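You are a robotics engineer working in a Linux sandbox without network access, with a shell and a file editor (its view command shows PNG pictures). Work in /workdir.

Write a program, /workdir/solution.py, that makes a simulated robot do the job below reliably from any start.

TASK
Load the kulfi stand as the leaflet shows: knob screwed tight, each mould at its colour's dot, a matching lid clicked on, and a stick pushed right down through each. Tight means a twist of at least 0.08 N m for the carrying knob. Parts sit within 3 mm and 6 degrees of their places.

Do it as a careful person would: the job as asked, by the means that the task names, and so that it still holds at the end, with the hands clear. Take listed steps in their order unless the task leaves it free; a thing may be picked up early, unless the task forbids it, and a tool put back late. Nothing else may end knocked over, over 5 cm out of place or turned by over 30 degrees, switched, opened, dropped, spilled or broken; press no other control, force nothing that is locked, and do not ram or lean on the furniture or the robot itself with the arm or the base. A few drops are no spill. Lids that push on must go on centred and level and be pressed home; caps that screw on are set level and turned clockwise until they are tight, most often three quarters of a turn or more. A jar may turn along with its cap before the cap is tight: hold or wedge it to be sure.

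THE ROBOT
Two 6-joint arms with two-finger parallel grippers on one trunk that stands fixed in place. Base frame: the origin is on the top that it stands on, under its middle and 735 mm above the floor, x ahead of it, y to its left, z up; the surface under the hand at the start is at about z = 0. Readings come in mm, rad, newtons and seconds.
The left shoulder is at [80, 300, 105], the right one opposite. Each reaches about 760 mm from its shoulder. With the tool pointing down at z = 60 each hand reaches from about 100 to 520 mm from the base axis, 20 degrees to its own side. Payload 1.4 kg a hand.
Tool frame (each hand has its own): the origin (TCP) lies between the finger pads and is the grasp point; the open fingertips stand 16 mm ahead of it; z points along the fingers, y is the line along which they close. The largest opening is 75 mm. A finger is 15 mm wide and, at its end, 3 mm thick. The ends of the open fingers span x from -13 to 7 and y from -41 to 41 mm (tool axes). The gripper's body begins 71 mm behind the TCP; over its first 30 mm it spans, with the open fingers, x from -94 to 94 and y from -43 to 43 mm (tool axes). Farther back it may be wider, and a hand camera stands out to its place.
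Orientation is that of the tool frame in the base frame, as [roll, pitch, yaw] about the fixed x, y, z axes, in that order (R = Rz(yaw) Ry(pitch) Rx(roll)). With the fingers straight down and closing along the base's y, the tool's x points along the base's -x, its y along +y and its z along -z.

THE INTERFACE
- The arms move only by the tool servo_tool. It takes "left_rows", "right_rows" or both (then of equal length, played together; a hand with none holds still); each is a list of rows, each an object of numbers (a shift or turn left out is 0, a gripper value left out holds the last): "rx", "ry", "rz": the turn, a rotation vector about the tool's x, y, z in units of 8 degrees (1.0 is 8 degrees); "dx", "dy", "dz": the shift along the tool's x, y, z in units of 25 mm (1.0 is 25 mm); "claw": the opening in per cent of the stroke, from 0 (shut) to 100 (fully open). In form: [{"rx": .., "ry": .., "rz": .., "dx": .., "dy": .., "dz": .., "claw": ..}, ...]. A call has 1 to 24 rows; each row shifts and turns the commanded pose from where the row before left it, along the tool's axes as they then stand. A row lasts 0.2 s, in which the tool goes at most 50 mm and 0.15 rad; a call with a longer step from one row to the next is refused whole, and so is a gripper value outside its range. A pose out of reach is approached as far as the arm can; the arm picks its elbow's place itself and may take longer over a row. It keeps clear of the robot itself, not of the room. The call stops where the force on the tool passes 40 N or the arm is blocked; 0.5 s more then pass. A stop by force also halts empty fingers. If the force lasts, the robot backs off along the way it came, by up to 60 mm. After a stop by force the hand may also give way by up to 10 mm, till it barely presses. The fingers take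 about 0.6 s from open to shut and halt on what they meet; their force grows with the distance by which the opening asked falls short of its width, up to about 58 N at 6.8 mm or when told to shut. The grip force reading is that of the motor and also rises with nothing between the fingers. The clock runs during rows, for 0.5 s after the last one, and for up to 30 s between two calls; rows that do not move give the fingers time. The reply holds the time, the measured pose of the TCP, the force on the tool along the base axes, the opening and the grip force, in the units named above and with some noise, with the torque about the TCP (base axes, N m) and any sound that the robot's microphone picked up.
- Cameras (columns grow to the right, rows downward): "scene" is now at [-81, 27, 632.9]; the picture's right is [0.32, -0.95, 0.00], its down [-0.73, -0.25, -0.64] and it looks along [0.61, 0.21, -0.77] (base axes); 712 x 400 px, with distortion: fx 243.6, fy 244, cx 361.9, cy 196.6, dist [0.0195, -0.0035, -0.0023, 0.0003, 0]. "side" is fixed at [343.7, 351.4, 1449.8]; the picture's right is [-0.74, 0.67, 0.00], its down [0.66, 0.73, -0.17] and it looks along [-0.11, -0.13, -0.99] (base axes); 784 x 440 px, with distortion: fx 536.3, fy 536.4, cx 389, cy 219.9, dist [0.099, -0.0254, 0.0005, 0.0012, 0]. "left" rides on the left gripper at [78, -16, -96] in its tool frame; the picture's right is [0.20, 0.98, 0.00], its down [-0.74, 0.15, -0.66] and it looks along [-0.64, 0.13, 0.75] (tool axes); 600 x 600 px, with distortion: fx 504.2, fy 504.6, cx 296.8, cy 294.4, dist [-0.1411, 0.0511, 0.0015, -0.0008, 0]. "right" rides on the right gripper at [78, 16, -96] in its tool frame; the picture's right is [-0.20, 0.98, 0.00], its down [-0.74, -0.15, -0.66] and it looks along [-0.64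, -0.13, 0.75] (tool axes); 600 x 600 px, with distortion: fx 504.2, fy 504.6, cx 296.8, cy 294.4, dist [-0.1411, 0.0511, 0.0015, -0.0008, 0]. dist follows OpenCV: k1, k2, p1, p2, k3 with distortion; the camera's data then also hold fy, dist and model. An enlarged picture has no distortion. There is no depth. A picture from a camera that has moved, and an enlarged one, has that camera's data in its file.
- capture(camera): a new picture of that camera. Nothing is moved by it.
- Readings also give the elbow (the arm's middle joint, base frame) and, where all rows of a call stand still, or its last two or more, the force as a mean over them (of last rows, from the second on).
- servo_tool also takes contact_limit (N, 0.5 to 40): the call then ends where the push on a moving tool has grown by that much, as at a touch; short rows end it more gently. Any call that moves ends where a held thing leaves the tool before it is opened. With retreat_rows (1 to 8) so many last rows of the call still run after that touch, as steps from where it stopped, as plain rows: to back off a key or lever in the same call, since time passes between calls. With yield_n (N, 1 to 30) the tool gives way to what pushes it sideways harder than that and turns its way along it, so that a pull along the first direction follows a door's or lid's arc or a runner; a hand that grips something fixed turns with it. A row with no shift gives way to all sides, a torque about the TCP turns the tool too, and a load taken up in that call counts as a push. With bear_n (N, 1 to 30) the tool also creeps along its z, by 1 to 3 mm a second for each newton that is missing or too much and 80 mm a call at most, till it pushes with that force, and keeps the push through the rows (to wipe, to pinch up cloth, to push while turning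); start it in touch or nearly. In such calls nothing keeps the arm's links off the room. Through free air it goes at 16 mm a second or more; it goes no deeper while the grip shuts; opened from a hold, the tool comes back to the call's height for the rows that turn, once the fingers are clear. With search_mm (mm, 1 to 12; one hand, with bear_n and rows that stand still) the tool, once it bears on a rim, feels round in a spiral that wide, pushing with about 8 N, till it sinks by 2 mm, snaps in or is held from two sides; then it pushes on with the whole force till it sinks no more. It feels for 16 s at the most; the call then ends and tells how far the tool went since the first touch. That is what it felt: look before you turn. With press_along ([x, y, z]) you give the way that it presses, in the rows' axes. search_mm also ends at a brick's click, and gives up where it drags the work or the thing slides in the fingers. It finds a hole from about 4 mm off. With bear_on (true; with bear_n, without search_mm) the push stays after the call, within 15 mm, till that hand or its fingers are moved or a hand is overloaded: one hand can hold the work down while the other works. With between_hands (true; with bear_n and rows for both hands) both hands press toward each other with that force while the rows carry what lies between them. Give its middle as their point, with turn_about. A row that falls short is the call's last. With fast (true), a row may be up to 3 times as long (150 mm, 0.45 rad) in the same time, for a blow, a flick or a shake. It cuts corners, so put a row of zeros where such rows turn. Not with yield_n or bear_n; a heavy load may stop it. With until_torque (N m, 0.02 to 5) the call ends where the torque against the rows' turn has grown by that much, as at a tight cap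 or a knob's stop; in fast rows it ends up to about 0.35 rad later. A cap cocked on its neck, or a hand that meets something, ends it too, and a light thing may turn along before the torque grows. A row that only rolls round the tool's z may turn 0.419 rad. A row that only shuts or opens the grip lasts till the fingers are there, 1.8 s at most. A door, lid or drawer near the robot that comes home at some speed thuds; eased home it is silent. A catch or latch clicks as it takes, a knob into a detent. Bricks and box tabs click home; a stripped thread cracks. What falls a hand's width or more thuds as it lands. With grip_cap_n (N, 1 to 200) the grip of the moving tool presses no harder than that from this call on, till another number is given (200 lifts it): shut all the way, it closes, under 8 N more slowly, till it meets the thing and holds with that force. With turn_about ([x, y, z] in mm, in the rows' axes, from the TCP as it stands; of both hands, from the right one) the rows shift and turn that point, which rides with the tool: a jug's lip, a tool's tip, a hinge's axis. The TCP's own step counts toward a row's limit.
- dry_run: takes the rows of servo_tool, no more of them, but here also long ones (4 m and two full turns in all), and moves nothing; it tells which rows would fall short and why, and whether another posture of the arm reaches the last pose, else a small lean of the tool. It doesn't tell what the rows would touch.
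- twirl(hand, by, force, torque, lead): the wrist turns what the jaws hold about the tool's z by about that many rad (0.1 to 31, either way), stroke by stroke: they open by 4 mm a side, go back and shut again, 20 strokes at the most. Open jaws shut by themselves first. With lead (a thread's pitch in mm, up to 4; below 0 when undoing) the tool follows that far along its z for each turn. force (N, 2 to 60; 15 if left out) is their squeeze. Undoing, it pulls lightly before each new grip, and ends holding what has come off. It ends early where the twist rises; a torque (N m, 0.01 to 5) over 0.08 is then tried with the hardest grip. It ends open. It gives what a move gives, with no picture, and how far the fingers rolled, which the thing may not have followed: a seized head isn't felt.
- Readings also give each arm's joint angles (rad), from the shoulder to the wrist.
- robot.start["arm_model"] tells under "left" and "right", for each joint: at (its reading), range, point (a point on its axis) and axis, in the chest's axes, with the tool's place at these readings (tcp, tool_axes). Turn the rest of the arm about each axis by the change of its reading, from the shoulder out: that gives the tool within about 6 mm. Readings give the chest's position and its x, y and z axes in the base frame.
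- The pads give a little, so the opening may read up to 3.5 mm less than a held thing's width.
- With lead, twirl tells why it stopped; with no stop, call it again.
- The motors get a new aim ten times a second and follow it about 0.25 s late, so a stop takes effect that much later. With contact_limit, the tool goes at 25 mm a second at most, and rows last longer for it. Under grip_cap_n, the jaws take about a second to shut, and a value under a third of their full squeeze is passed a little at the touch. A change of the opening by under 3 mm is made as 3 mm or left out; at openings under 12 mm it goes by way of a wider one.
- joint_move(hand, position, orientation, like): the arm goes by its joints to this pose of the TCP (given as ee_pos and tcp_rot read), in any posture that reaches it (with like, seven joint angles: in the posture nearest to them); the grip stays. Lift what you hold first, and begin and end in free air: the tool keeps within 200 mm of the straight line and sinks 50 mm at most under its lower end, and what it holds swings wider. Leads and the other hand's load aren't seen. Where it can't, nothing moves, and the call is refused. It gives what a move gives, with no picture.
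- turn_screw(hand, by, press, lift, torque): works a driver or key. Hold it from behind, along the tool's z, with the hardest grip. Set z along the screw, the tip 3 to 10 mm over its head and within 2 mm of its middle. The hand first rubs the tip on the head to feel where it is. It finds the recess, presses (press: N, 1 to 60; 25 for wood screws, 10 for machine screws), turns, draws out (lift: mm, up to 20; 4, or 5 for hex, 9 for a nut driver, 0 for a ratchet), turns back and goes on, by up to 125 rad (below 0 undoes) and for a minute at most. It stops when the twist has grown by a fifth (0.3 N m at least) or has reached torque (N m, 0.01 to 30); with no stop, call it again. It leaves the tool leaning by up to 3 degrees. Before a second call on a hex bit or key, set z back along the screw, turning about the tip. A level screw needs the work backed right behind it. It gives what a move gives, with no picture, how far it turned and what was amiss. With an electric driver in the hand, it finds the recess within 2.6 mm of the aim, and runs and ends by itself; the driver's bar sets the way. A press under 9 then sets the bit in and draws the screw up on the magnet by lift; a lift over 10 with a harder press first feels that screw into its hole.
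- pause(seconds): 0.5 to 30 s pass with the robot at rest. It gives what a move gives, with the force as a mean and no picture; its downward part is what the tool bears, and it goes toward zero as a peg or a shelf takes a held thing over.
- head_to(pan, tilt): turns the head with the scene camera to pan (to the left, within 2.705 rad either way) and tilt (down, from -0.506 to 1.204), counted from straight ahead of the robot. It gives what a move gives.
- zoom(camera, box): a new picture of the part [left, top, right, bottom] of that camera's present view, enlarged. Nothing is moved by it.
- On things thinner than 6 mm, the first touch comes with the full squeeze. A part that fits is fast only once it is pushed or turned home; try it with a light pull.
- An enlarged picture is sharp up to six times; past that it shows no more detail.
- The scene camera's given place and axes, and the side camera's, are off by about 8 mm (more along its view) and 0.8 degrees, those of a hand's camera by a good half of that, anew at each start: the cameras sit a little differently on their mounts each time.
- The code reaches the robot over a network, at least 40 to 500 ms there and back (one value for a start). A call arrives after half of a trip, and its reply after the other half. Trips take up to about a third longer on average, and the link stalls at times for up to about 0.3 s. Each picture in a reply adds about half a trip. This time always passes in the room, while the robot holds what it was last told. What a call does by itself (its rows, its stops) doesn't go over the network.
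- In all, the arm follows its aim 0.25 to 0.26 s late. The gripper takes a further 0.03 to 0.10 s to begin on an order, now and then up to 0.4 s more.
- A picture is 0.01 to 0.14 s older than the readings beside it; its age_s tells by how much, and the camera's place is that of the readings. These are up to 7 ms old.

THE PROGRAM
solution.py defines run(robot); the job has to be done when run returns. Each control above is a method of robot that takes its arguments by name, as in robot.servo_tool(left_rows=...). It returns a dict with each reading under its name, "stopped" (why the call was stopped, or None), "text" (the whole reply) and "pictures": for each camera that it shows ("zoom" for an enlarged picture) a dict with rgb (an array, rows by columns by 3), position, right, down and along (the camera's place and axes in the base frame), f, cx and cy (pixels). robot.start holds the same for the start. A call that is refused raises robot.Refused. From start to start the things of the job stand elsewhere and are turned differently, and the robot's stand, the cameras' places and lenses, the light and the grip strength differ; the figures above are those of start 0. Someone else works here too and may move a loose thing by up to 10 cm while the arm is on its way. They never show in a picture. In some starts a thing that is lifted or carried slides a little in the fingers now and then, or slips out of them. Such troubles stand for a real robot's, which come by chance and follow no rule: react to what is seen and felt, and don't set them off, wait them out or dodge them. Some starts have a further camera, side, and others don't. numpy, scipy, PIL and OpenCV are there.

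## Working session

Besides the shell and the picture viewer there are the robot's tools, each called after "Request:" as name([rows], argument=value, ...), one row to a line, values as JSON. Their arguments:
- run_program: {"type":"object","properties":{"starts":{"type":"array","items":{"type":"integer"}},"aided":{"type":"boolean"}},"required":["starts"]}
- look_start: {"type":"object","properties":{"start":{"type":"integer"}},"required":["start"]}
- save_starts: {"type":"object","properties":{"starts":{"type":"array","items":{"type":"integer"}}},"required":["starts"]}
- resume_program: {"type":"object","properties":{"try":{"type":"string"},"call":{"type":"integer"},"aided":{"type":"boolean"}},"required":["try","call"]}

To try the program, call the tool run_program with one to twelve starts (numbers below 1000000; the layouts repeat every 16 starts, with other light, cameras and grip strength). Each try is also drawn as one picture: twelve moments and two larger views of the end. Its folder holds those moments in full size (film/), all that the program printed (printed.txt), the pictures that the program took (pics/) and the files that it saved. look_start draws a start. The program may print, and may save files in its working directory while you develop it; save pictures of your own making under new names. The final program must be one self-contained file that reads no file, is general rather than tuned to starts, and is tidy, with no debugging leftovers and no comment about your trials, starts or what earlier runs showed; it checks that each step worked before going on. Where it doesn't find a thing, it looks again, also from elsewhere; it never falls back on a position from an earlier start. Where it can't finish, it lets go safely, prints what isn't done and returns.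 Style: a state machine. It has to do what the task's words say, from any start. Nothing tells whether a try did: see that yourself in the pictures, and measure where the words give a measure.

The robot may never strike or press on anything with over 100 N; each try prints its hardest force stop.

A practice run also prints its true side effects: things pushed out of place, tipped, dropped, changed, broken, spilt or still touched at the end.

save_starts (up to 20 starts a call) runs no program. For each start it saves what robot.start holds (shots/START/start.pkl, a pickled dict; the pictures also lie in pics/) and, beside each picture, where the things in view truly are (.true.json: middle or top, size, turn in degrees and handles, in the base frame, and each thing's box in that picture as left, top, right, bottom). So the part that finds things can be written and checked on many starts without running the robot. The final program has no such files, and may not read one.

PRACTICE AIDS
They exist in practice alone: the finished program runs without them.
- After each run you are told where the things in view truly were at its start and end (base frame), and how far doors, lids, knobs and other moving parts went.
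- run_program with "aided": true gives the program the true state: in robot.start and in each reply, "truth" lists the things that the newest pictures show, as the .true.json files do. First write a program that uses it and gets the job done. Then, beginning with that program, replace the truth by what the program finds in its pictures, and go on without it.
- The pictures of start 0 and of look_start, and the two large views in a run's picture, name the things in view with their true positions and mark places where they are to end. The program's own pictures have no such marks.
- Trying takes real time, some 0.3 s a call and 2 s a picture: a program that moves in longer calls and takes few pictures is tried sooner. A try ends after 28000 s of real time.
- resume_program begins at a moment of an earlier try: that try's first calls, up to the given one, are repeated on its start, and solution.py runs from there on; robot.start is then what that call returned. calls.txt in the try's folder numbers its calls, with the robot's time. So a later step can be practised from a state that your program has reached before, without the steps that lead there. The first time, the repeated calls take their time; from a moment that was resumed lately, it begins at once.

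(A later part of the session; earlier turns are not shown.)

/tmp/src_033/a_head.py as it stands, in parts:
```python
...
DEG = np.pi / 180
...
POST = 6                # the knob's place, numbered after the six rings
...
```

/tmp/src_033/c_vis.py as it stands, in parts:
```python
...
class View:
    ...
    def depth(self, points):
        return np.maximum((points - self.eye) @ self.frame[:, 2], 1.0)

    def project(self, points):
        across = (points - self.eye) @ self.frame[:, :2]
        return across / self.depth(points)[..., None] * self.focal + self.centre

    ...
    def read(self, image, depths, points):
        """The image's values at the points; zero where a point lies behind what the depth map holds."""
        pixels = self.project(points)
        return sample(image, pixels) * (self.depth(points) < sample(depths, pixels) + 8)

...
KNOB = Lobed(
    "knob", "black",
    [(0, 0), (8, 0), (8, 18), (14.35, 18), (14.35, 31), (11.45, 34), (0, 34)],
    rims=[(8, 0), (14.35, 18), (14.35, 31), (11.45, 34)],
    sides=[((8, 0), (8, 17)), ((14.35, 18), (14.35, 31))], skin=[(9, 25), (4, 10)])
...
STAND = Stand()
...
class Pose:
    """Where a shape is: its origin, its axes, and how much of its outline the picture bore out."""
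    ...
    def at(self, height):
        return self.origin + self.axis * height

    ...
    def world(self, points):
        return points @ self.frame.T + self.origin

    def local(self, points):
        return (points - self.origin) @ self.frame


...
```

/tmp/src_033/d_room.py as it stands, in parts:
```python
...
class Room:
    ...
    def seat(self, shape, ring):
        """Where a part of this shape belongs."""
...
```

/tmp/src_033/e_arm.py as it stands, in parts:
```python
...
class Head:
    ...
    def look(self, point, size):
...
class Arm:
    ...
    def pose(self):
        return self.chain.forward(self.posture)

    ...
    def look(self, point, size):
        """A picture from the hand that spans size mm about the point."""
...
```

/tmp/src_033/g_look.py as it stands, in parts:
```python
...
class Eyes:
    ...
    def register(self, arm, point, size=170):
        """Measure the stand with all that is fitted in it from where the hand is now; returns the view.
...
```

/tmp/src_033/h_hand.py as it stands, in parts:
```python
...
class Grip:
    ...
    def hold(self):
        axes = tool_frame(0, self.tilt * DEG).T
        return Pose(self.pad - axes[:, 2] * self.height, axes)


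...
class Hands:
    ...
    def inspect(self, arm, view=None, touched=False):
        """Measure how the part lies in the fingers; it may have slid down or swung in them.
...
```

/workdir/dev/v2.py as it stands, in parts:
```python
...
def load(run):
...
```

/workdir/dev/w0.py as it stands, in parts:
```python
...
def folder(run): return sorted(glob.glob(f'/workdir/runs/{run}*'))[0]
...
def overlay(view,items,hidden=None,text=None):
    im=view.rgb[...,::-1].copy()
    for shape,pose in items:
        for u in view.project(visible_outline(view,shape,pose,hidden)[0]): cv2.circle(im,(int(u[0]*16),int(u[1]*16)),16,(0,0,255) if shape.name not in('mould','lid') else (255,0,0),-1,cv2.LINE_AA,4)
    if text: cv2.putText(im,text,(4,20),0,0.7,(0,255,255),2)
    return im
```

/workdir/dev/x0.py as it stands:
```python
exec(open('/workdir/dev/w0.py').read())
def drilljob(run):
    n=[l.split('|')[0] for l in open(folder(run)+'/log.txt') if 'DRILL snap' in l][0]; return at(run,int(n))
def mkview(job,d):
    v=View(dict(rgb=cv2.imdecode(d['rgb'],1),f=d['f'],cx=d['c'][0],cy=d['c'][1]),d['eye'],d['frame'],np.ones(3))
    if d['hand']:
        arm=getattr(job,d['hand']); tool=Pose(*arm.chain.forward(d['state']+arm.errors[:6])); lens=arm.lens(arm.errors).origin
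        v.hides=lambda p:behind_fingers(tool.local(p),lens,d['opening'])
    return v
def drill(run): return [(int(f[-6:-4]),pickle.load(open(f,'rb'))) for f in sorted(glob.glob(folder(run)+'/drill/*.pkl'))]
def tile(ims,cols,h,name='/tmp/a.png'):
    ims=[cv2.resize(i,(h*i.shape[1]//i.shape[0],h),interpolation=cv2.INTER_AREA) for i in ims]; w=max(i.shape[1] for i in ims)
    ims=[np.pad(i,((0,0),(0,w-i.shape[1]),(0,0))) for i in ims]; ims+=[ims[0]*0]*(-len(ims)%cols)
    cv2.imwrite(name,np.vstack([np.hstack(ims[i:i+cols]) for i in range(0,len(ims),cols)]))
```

View /tmp/a.png

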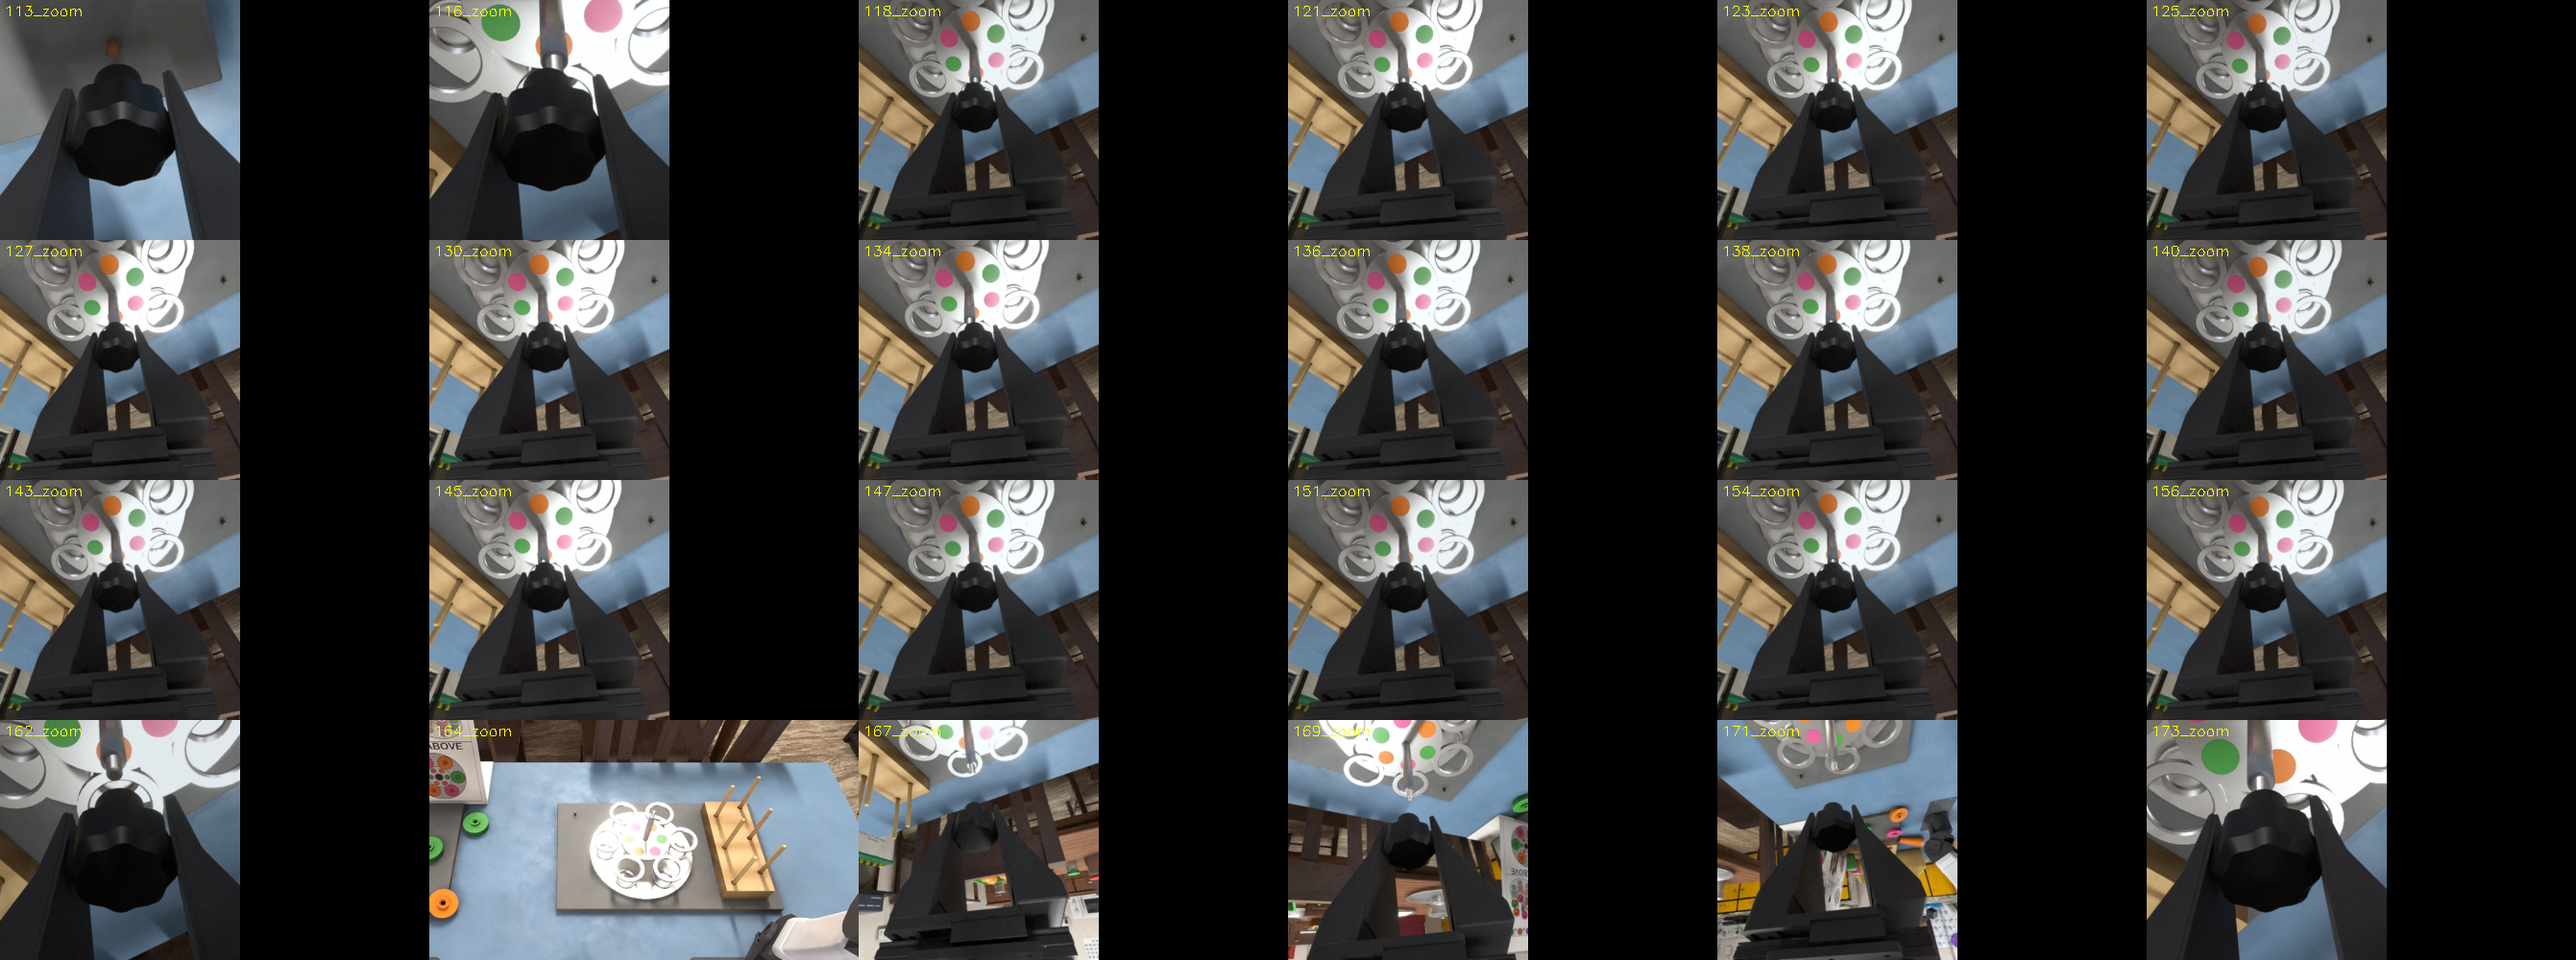

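```bash
cd /workdir && cat runs/036_start208/pics/118_zoom.json | head -c 700; echo; cat > dev/k2.py <<'E'
exec(open('/workdir/dev/x0.py').read())
import json
def picview(job,run,n):
    f=f'{folder(run)}/pics/{n:03d}_zoom'; j=json.load(open(f+'.json')); j=j.get('camera',j) if isinstance(j.get('camera'),dict) else j
    p={k:(np.array(v) if isinstance(v,list) else v) for k,v in j.items()}; p['rgb']=cv2.imread(f+'.png')[...,::-1].copy()
    job.robot.zoom=lambda **k:dict(pictures=dict(zoom=p))
    return p
if __name__=='__main__':
  job=at('037_start208',93); arm=job.right; hands=job.hands; room=job.room; part=arm.load
  grip=arm.grip; print(grip); arm.hold=grip.hold; ims=[]
  for n in [113,116,118,121,123,125,127,130,134,136,138,140,143,145,147,151,154,156,162,173,175]:
    picview(job,'036_start208',n); v=arm.look(np.zeros(3),100); tool=Pose(*arm.pose)
    part.pose=Pose(tool.world(arm.hold.origin),tool.frame@arm.hold.frame)
    if n not in (113,116,162,173): v=job.eyes.register(arm,part.pose.at(17))
    hands.inspect(arm,v)
    print(n,'tcp',arm.pose[0].round(1),'hold',arm.hold.at(grip.height).round(2),(arm.hold.axis/DEG).round(1),'sup %.2f'%part.pose.support,'centre',room.seat(KNOB,POST).local(part.pose.origin).round(2),'stand',room.stand.origin.round(1))
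    im=overlay(v,[(KNOB,part.pose),(STAND,room.stand)],None,str(n)); c=v.project(part.pose.at(12)).astype(int); r=int(32*v.focal/v.depth(part.pose.at(12)))
    ims.append(cv2.resize(np.clip((im[max(c[1]-r,0):c[1]+r,max(c[0]-r,0):c[0]+r]/255.)**0.6*255,0,255).astype(np.uint8),(400,400)))
  tile(ims[:8],4,400)
E
python3 dev/k2.py
```

```text
{"position": [220.2, -95.0, 261.2], "right": [0.5929, 0.8052, 0.0093], "down": [0.596, -0.4465, 0.6673], "along": [0.5415, -0.3902, -0.7447], "f": 462.0, "cx": 295.8, "cy": 295.4, "age_s": 0.032}
Grip(height=19.5, pad=array([-0.73,  0.  , -0.12]), width=28.7, play=17, force=30, hover=45, lift=30, tilt=0, cost=0)
113 tcp [369.9 -16.1  62.5] hold [-0.07 -0.11  2.3 ] [ -0.1   2.  -57.3] sup 0.85 centre [139.7   59.92 -89.62] stand [ 279.5 -139.    63. ]
116 tcp [ 277.5 -141.6  170.9] hold [-0.14 -0.13  2.36] [ -0.1   2.1 -57.3] sup 0.80 centre [-3.12 -1.36 18.78] stand [ 279.5 -139.    63. ]
118 tcp [ 278.7 -140.1  168. ] hold [-0.84 -0.37  3.36] [ -0.    1.9 -57.3] sup 0.64 centre [-0.31 -2.07 14.99] stand [ 278.5 -138.7   62.9]
121 tcp [ 278.  -138.9  167.5] hold [-0.85 -0.38  3.37] [ -0.1   1.9 -57.3] sup 0.64 centre [ 0.19 -1.31 14.52] stand [ 277.8 -138.4   62.8]
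123 tcp [ 277.9 -138.6  167.6] hold [-0.82 -0.38  3.37] [ -0.1   2.1 -57.3] sup 0.63 centre [ 0.11 -1.11 14.5 ] stand [ 277.8 -138.3   62.9]
125 tcp [ 277.2 -137.   167.8] hold [-0.9  -0.42  3.46] [ -0.    2.1 -57.3] sup 0.64 centre [ 0.4   0.46 14.33] stand [ 277.8 -138.3   63.2]
127 tcp [ 277.1 -136.8  162.1] hold [-0.66 -0.41  3.22] [ -0.3   2.4 -57.2] sup 0.64 centre [0.28 0.7  9.08] stand [ 277.8 -138.1   62.9]
130 tcp [ 278.1 -137.2  161.5] hold [-0.71 -0.41  3.25] [ -0.2   2.2 -57.3] sup 0.67 centre [0.39 0.34 8.74] stand [ 278.5 -138.2   62.7]
134 tcp [ 280.  -135.8  168.3] hold [-0.97 -0.41  3.53] [  0.    1.9 -57.3] sup 0.65 centre [ 4.08 -0.   14.89] stand [ 277.3 -138.5   63.1]
136 tcp [ 277.7 -137.1  168.1] hold [-0.78 -0.39  3.32] [  0.    2.1 -57.3] sup 0.63 centre [ 1.5   1.12 14.59] stand [ 277.3 -139.5   63.4]
138 tcp [ 277.7 -137.   167.6] hold [-0.76 -0.4   3.31] [ -0.1   2.1 -57.3] sup 0.64 centre [ 0.68  1.22 14.3 ] stand [ 278.1 -139.    63.2]
140 tcp [ 274.7 -138.6  162.6] hold [-0.85 -0.37  3.4 ] [ -0.    2.  -57.3] sup 0.65 centre [-2.48  1.51  9.5 ] stand [ 278.4 -139.    62.9]
143 tcp [ 274.1 -139.3  168.6] hold [-0.89 -0.41  3.44] [ -0.    2.1 -57.3] sup 0.65 centre [-2.94  1.4  15.36] stand [ 278.  -139.4   63. ]
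145 tcp [ 277.9 -137.9  168.5] hold [-0.92 -0.42  3.47] [  0.    2.  -57.3] sup 0.63 centre [ 0.44  0.85 15.15] stand [ 278.6 -139.3   63. ]
147 tcp [ 276.  -138.2  162.4] hold [-0.93 -0.42  3.49] [  0.1   2.  -57.3] sup 0.66 centre [-1.11  0.82  9.35] stand [ 278.  -139.    62.8]
151 tcp [ 276.1 -138.5  162.3] hold [-0.88 -0.39  3.44] [  0.1   2.  -57.3] sup 0.62 centre [-1.83  0.61  9.46] stand [ 278.6 -138.7   62.6]
154 tcp [ 276.5 -138.7  169.5] hold [-0.86 -0.39  3.39] [  0.1   1.9 -57.3] sup 0.62 centre [-0.65  0.56 16.39] stand [ 278.  -139.3   62.9]
156 tcp [ 275.9 -138.6  162.2] hold [-0.9  -0.4   3.46] [  0.3   1.9 -57.3] sup 0.63 centre [-2.07  0.5   9.39] stand [ 278.5 -138.6   62.6]
162 tcp [ 277.8 -138.4  188. ] hold [-0.12 -0.14  2.33] [  0.3   1.9 -57.3] sup 0.78 centre [-0.03  0.4  36.3 ] stand [ 278.5 -138.6   62.6]
173 tcp [ 280.2 -139.5  170.2] hold [-0.04 -0.15  2.29] [  0.2   1.9 -57.3] sup 0.80 centre [ 0.8  -1.33 18.54] stand [ 278.5 -138.6   62.6]
175 tcp [ 279.7 -139.   170.1] hold [-0.71 -0.39  3.28] [  0.3   1.9 -57.3] sup 0.66 centre [ 1.25 -1.36 17.04] stand [ 278.  -139.    62.9]
```

View /tmp/a.png

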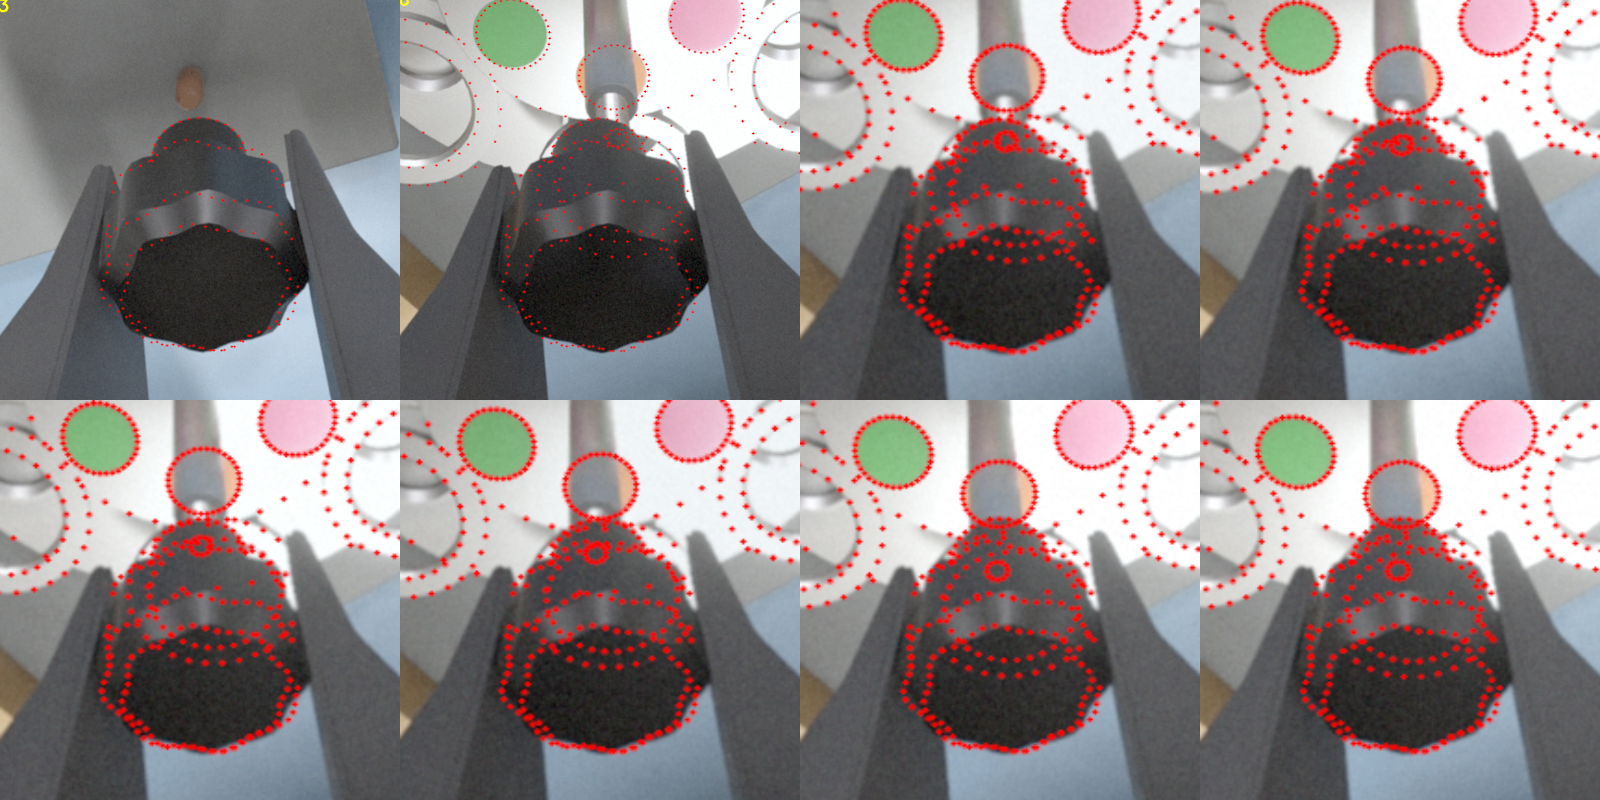

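```bash
cd /workdir; grep -n "def enter" -A75 src/h_hand.py
```

```text
212:    def enter(self, arm, ring, mouth, supports):
213-        """Centre the held part by sight at mouth above its seat and dip it in, until it is seen to be inside."""
214-        part, room, dips = arm.load, self.room, 0
215-        arm.settle(*self.aim(arm, room.seat(part.shape, ring).raised(mouth + 3)), within=2.5)
216-        for attempt in range(16):
217-            view = self.eyes.register(arm, part.pose.at(min(part.shape.height / 2, 25)))
218-            self.inspect(arm, view, touched=attempt > 0)
219-            if part.shape is STICK:
220-                self.glance_fitted(arm, supports[-1], view)
221-            seat = room.seat(part.shape, ring)
222-            aside, above = gap(seat.origin, part.pose.origin), seat.local(part.pose.origin)[2]
223-            LOG('centre', dips, seat.local(part.pose.origin), lean(part.pose.axis) / DEG)  #dev
224-            if dips and above < mouth - 3.5 and aside < 4.5:
225-                part.ring = ring
226-                return
227-            if dips:
228-                arm.ease_off(-UP)
229-            if dips == 1 and aside < 2 or dips == 0 and aside < 0.7 + 0.1 * attempt:
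230-                arm.creep(*self.aim(arm, seat.raised(mouth - 8)))
231-                dips += 1
232-            elif dips:
233-                arm.slide(arm.pose[0] + UP * (mouth + 5 - above), arm.pose[1])
234-                dips = 0
235-            else:
236-                arm.nudge(*self.aim(arm, seat.raised(mouth + 3)))
237-        raise Trouble(f"the {part} did not go in")
238-
239-    def twist(self, arm, arc, weight):
240-        """Turn the held knob clockwise as far as the wrist goes; returns whether it resisted twice running.
241-
242-        The hand aims weight mm too low, which holds the stand down.
243-        """
244-        stuck = False
245-        if weight:
246-            arm.slide(arm.pose[0] - UP * weight, arm.pose[1])
247-        while (angle := min(arm.reading[5] + 100 * DEG, 170 * DEG)) > 12 * DEG:
248-            tcp, frame = arm.pose
249-            stopped = arm.slide(tcp - UP * (angle / (2 * np.pi) + 0.3), turn(-UP * angle) @ frame,
250-                                arc=arc, until_torque=0.2)
251-            LOG('stroke', angle_between(frame, arm.pose[1]) / DEG, angle / DEG)  #dev
252-            if not stopped:
253-                break
254-            if stuck and angle_between(frame, arm.pose[1]) < 10 * DEG:
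255-                return True
256-            stuck, arc = True, 0.05
257-        if weight:
258-            arm.ease_off(-UP)
259-        return False
260-
261-    def wind_back(self, arm):
262-        """Let go of the knob, turn the hand back and take hold again."""
263-        knob, grip, arm.load = arm.load, arm.grip, None
264-        arm.jaws(grip.width + grip.play)
265-        tcp, frame = arm.pose
266-        arm.slide(tcp, turn(UP * min(85 * DEG - arm.reading[5], 170 * DEG)) @ frame, arc=0.14)
267-        if not self.glance_fitted(arm, knob):
268-            raise Trouble("the knob is not seen on the stud")
269-        arm.settle(knob.pose.at(grip.height), swing(arm.pose[1][:, 2], -self.room.stand.axis) @ arm.pose[1])
270-        self.grasp(arm, knob, grip)
271-
272-    def get_clear(self, arm):
273-        """Raise the hand as far as it will go; it keeps hold of a part that is not in its place yet."""
274-        arm.check_load(wait=True)
275-        if arm.load and arm.load.ring is not None:
276-            arm.ease_off(-UP)
277-            self.let_go(arm, 5)
278-        tcp, frame = arm.pose
279-        heights = np.arange(tcp[2] + 5, 190, 5)[:, None]
280-        heights = heights[arm.postures(tcp * [1, 1, 0] + UP * heights, frame)[1] > -np.inf]
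281-        if len(heights):
282-            with suppress(Trouble):
283-                arm.creep(tcp * [1, 1, 0] + UP * heights.max(), frame)
284-
285-    def let_go(self, arm, rise):
286-        """Open the fingers and draw the hand up off the part."""
287-        arm.load = None
```

```bash
cd /workdir; grep -n "def insert" -A40 src/z_job.py; grep -n "def screw" -A40 src/z_job.py; grep -n "mouth\|MOUTH" src/*.py | head -20; cat dev/lg.sh; ls runs | tail -50
```

```text
237:    def insert(self):
238-        """Bring the held part over the first place that the hand can get at, and start it in."""
239-        arm, hands, part, short = self.right, self.hands, self.part, self.shortfall()
240-        mouth, hover = ENTRIES[part.shape]
241-        self.park(self.left)
242-        for ring in self.open_rings(part.shape):
243-            if self.suits(part, ring):
244-                self.ring, target = ring, self.room.seat(part.shape, ring).raised(short)
245-                cost, posture = hands.plan_bring(arm, target, mouth + hover - short, self.beneath())
246-                if cost < np.inf:
247-                    break
248-        else:
249-            self.put_aside(arm)
250-            raise Trouble(f"the {part} cannot be brought to its place as it is held")
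251-        arm.travel(posture)
252-        hands.inspect(arm)
253-        for support in self.beneath()[-1:]:
254-            hands.glance_fitted(arm, support)
255-        hands.enter(arm, self.ring, mouth, self.beneath())
256-        return self.choose
257-
258-    def screw(self):
259-        """Turn the knob clockwise, stroke by stroke, until it resists on its shoulder."""
260-        arm, hands, room, knob = self.right, self.hands, self.room, self.part
261-        self.take_hold()
262-        axes = room.stand.frame
263-        for _ in range(24):
264-            near, follows = room.offset(knob)[1] < 1.8, angle_between(axes, room.stand.frame) > 5 * DEG
265-            if hands.twist(arm, 0.05 if near or follows else 0.12, 10 * follows) and room.offset(knob)[1] < 2:
266-                knob.home = True
267-                hands.let_go(arm, 20)
268-                return self.verify
269-            hands.wind_back(arm)
270-        raise Trouble("the knob does not get tight")
271-
272-    def seat(self):
273-        """Stand the mould down in the middle of its ring."""
274-        arm, hands, seat = self.right, self.hands, self.room.seat(MOULD, self.ring)
275-        if arm.load is None:
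276-            self.take_hold()
277-            arm.creep(arm.pose[0] + 14 * UP, arm.pose[1])
258:    def screw(self):
259-        """Turn the knob clockwise, stroke by stroke, until it resists on its shoulder."""
260-        arm, hands, room, knob = self.right, self.hands, self.room, self.part
261-        self.take_hold()
262-        axes = room.stand.frame
263-        for _ in range(24):
264-            near, follows = room.offset(knob)[1] < 1.8, angle_between(axes, room.stand.frame) > 5 * DEG
265-            if hands.twist(arm, 0.05 if near or follows else 0.12, 10 * follows) and room.offset(knob)[1] < 2:
266-                knob.home = True
267-                hands.let_go(arm, 20)
268-                return self.verify
269-            hands.wind_back(arm)
270-        raise Trouble("the knob does not get tight")
271-
272-    def seat(self):
273-        """Stand the mould down in the middle of its ring."""
274-        arm, hands, seat = self.right, self.hands, self.room.seat(MOULD, self.ring)
275-        if arm.load is None:
276-            self.take_hold()
277-            arm.creep(arm.pose[0] + 14 * UP, arm.pose[1])
278-            hands.inspect(arm, self.eyes.register(arm, self.part.pose.at(45)))
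279-            seat = self.room.seat(MOULD, self.ring)
280-        arm.creep(*hands.aim(arm, seat.raised(14)))
281-        arm.settle(*hands.aim(arm, seat.raised(12)), within=0.8)
282-        hands.lower(arm, seat.raised(-3))
283-        self.part.home = True
284-        return self.verify
285-
286-    def click(self):
287-        """Press the lid on until it snaps."""
288-        arm, lid = self.right, self.part
289-        self.take_hold()
290-        for force in (25, 30):
291-            lid.home = arm.push(-self.room.stand.axis, force) or lid.home
292-            LOG('after push', lid.home, self.room.offset(lid))  #dev
293-            if lid.home:
294-                break
295-        self.hands.let_go(arm, 35)
296-        return self.verify
297-
298-    def push(self):
src/h_hand.py:212:    def enter(self, arm, ring, mouth, supports):
src/h_hand.py:213:        """Centre the held part by sight at mouth above its seat and dip it in, until it is seen to be inside."""
src/h_hand.py:215:        arm.settle(*self.aim(arm, room.seat(part.shape, ring).raised(mouth + 3)), within=2.5)
src/h_hand.py:224:            if dips and above < mouth - 3.5 and aside < 4.5:
src/h_hand.py:230:                arm.creep(*self.aim(arm, seat.raised(mouth - 8)))
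src/h_hand.py:233:                arm.slide(arm.pose[0] + UP * (mouth + 5 - above), arm.pose[1])
src/h_hand.py:236:                arm.nudge(*self.aim(arm, seat.raised(mouth + 3)))
src/z_job.py:240:        mouth, hover = ENTRIES[part.shape]
src/z_job.py:245:                cost, posture = hands.plan_bring(arm, target, mouth + hover - short, self.beneath())
src/z_job.py:255:        hands.enter(arm, self.ring, mouth, self.beneath())
#!/bin/bash
# lg.sh RUN FROM TO [keep-pattern] : compact log
awk -F'|' -v a=$2 -v b=$3 '$1>=a && $1<=b' /workdir/runs/$1*/log.txt | grep -E "${4:-TROUBLE|STATE|plan_|servo|dry|discover.* [2-9] sup|hold|take off|centre|seated}" | sed -E 's/ rss .*//; s/T \[[^]]*\] //; s/\{.contact_limit.: ([0-9.]*)\}/c\1/; s/  +/ /g' | cut -c1-${5:-130}
030_start73
030_start74
030_start78
030_start79
031_start80
031_start81
031_start82
031_start84
031_start87
031_start88
031_start91
031_start92
031_start93
032_start101
032_start102
032_start104
032_start105
032_start106
032_start108
032_start96
032_start97
032_start99
033_start102
034_start112
034_start114
034_start116
034_start118
034_start119
034_start123
034_start125
034_start126
034_start127
035_start128
035_start129
035_start131
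035_start133
035_start134
035_start136
035_start137
035_start138
035_start145
036_start208
036_start209
036_start210
036_start211
036_start212
036_start213
036_start214
036_start215
037_start208
```

```bash
cd /workdir; for d in runs/03[0-57]_*; do f=$(ls $d/log.txt 2>/dev/null); [ -n "$f" ] && echo "$(basename $d): $(awk '/STATE screw/{exit} /centre [12]/{print}' $f | sed 's/.*centre/c/' | tr '\n' ' ' | cut -c1-200)"; done
```

```text
030_start65: c 1 [-1.72  0.34 10.09] 0.5 c 2 [-1.67  0.03  9.9 ] 0.35 c 1 [ 1.09 -0.2   5.14] 0.39 
030_start67: c 1 [ 0.53 -0.55  5.89] 0.66 
030_start69: c 1 [ 0.56 -0.39  5.83] 0.37 
030_start70: c 1 [ 0.59 -0.19  5.44] 0.48 
030_start72: c 1 [ 0.29 -0.33  7.13] 0.88 
030_start73: c 1 [ 0.54 -0.37  5.74] 0.29 
030_start74: c 1 [-0.07 -0.37  8.82] 0.37 c 2 [ 0.97 -0.38  5.65] 0.42 
030_start78: c 1 [-3.01  0.42 10.28] 0.55 c 1 [ 0.75 -0.46  5.53] 0.32 
030_start79: c 1 [ 0.44 -0.18  5.96] 0.34 
031_start80: c 1 [ 0.43 -0.23  5.73] 0.38 
031_start81: c 1 [ 1.32 -0.24  6.45] 0.61 
031_start82: c 1 [-0.67  0.57  9.45] 0.27 c 2 [-0.38  0.32  9.14] 0.74 c 1 [ 0.89 -0.4   5.5 ] 0.45 
031_start84: c 1 [ 0.35 -0.51  8.93] 0.04 c 2 [ 0.59 -0.12  8.66] 0.71 c 1 [-0.22 -0.15  8.81] 0.54 c 2 [0.22 0.82 5.44] 0.56 
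031_start87: c 1 [ 0.49 -0.27  5.8 ] 0.29 
031_start88: c 1 [ 0.32 -0.58  5.99] 0.51 
031_start91: c 1 [ 0.6  -0.43  5.76] 0.4 
031_start92: c 1 [ 0.52 -0.38  5.72] 0.34 
031_start93: c 1 [ 0.57 -1.3   4.81] 0.54 
032_start101: c 1 [ 0.52 -0.18  5.77] 0.4 
032_start102: c 1 [ 0.51 -0.16  5.62] 0.27 
032_start104: c 1 [0.9  0.89 9.25] 1.11 c 2 [ 0.87 -0.58  5.57] 0.45 
032_start105: c 1 [ 0.84 -0.58  5.39] 0.31 
032_start106: c 1 [ 0.97 -0.59  5.29] 0.32 
032_start108: c 1 [-2.03  0.14 10.28] 0.45 c 1 [ 0.65 -0.25  5.69] 0.4 
032_start96: c 1 [ 0.8  -0.83  5.36] 0.44 
032_start97: c 1 [ 0.96 -0.29  5.24] 0.37 
032_start99: c 1 [ 0.57 -0.47  5.67] 0.38 
033_start102: 
034_start112: c 1 [ 0.89 -0.23  5.45] 0.29 
034_start114: c 1 [0.81 0.33 8.38] 0.36 c 2 [ 1.18 -0.66  4.99] 0.36 
034_start116: c 1 [0.33 0.24 5.86] 0.53 
034_start118: c 1 [ 0.45 -0.15  5.62] 0.27 
034_start119: c 1 [ 0.77 -0.42  5.35] 0.37 
034_start123: c 1 [ 0.39 -0.31  5.97] 0.33 
034_start125: c 1 [ 0.81 -0.45  5.62] 0.5 
034_start126: c 1 [ 0.74 -0.56  5.6 ] 0.39 
034_start127: c 1 [ 0.35 -0.25  6.  ] 0.34 
035_start128: c 1 [ 0.82 -0.29  5.45] 0.53 
035_start129: c 1 [ 0.35 -0.13  5.81] 0.25 
035_start131: c 1 [ 0.66 -0.52  6.62] 0.46 
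035_start133: c 1 [-0.21  0.57  9.29] 0.77 c 2 [0.16 0.21 8.78] 0.66 c 1 [-2.54  0.15 10.26] 0.49 c 1 [ 0.66 -0.41  5.56] 0.32 
035_start134: c 1 [ 0.43 -0.13  5.84] 0.39 
035_start136: c 1 [0.28 0.09 5.78] 0.24 
035_start137: c 1 [ 0.95 -0.64  5.24] 0.34 
035_start138: c 1 [ 1.06 -0.36  5.31] 0.47 
035_start145: c 1 [ 0.67 -0.25  5.61] 0.39 
037_start208: c 1 [ 0.4  -0.59  7.92] 0.82 
```

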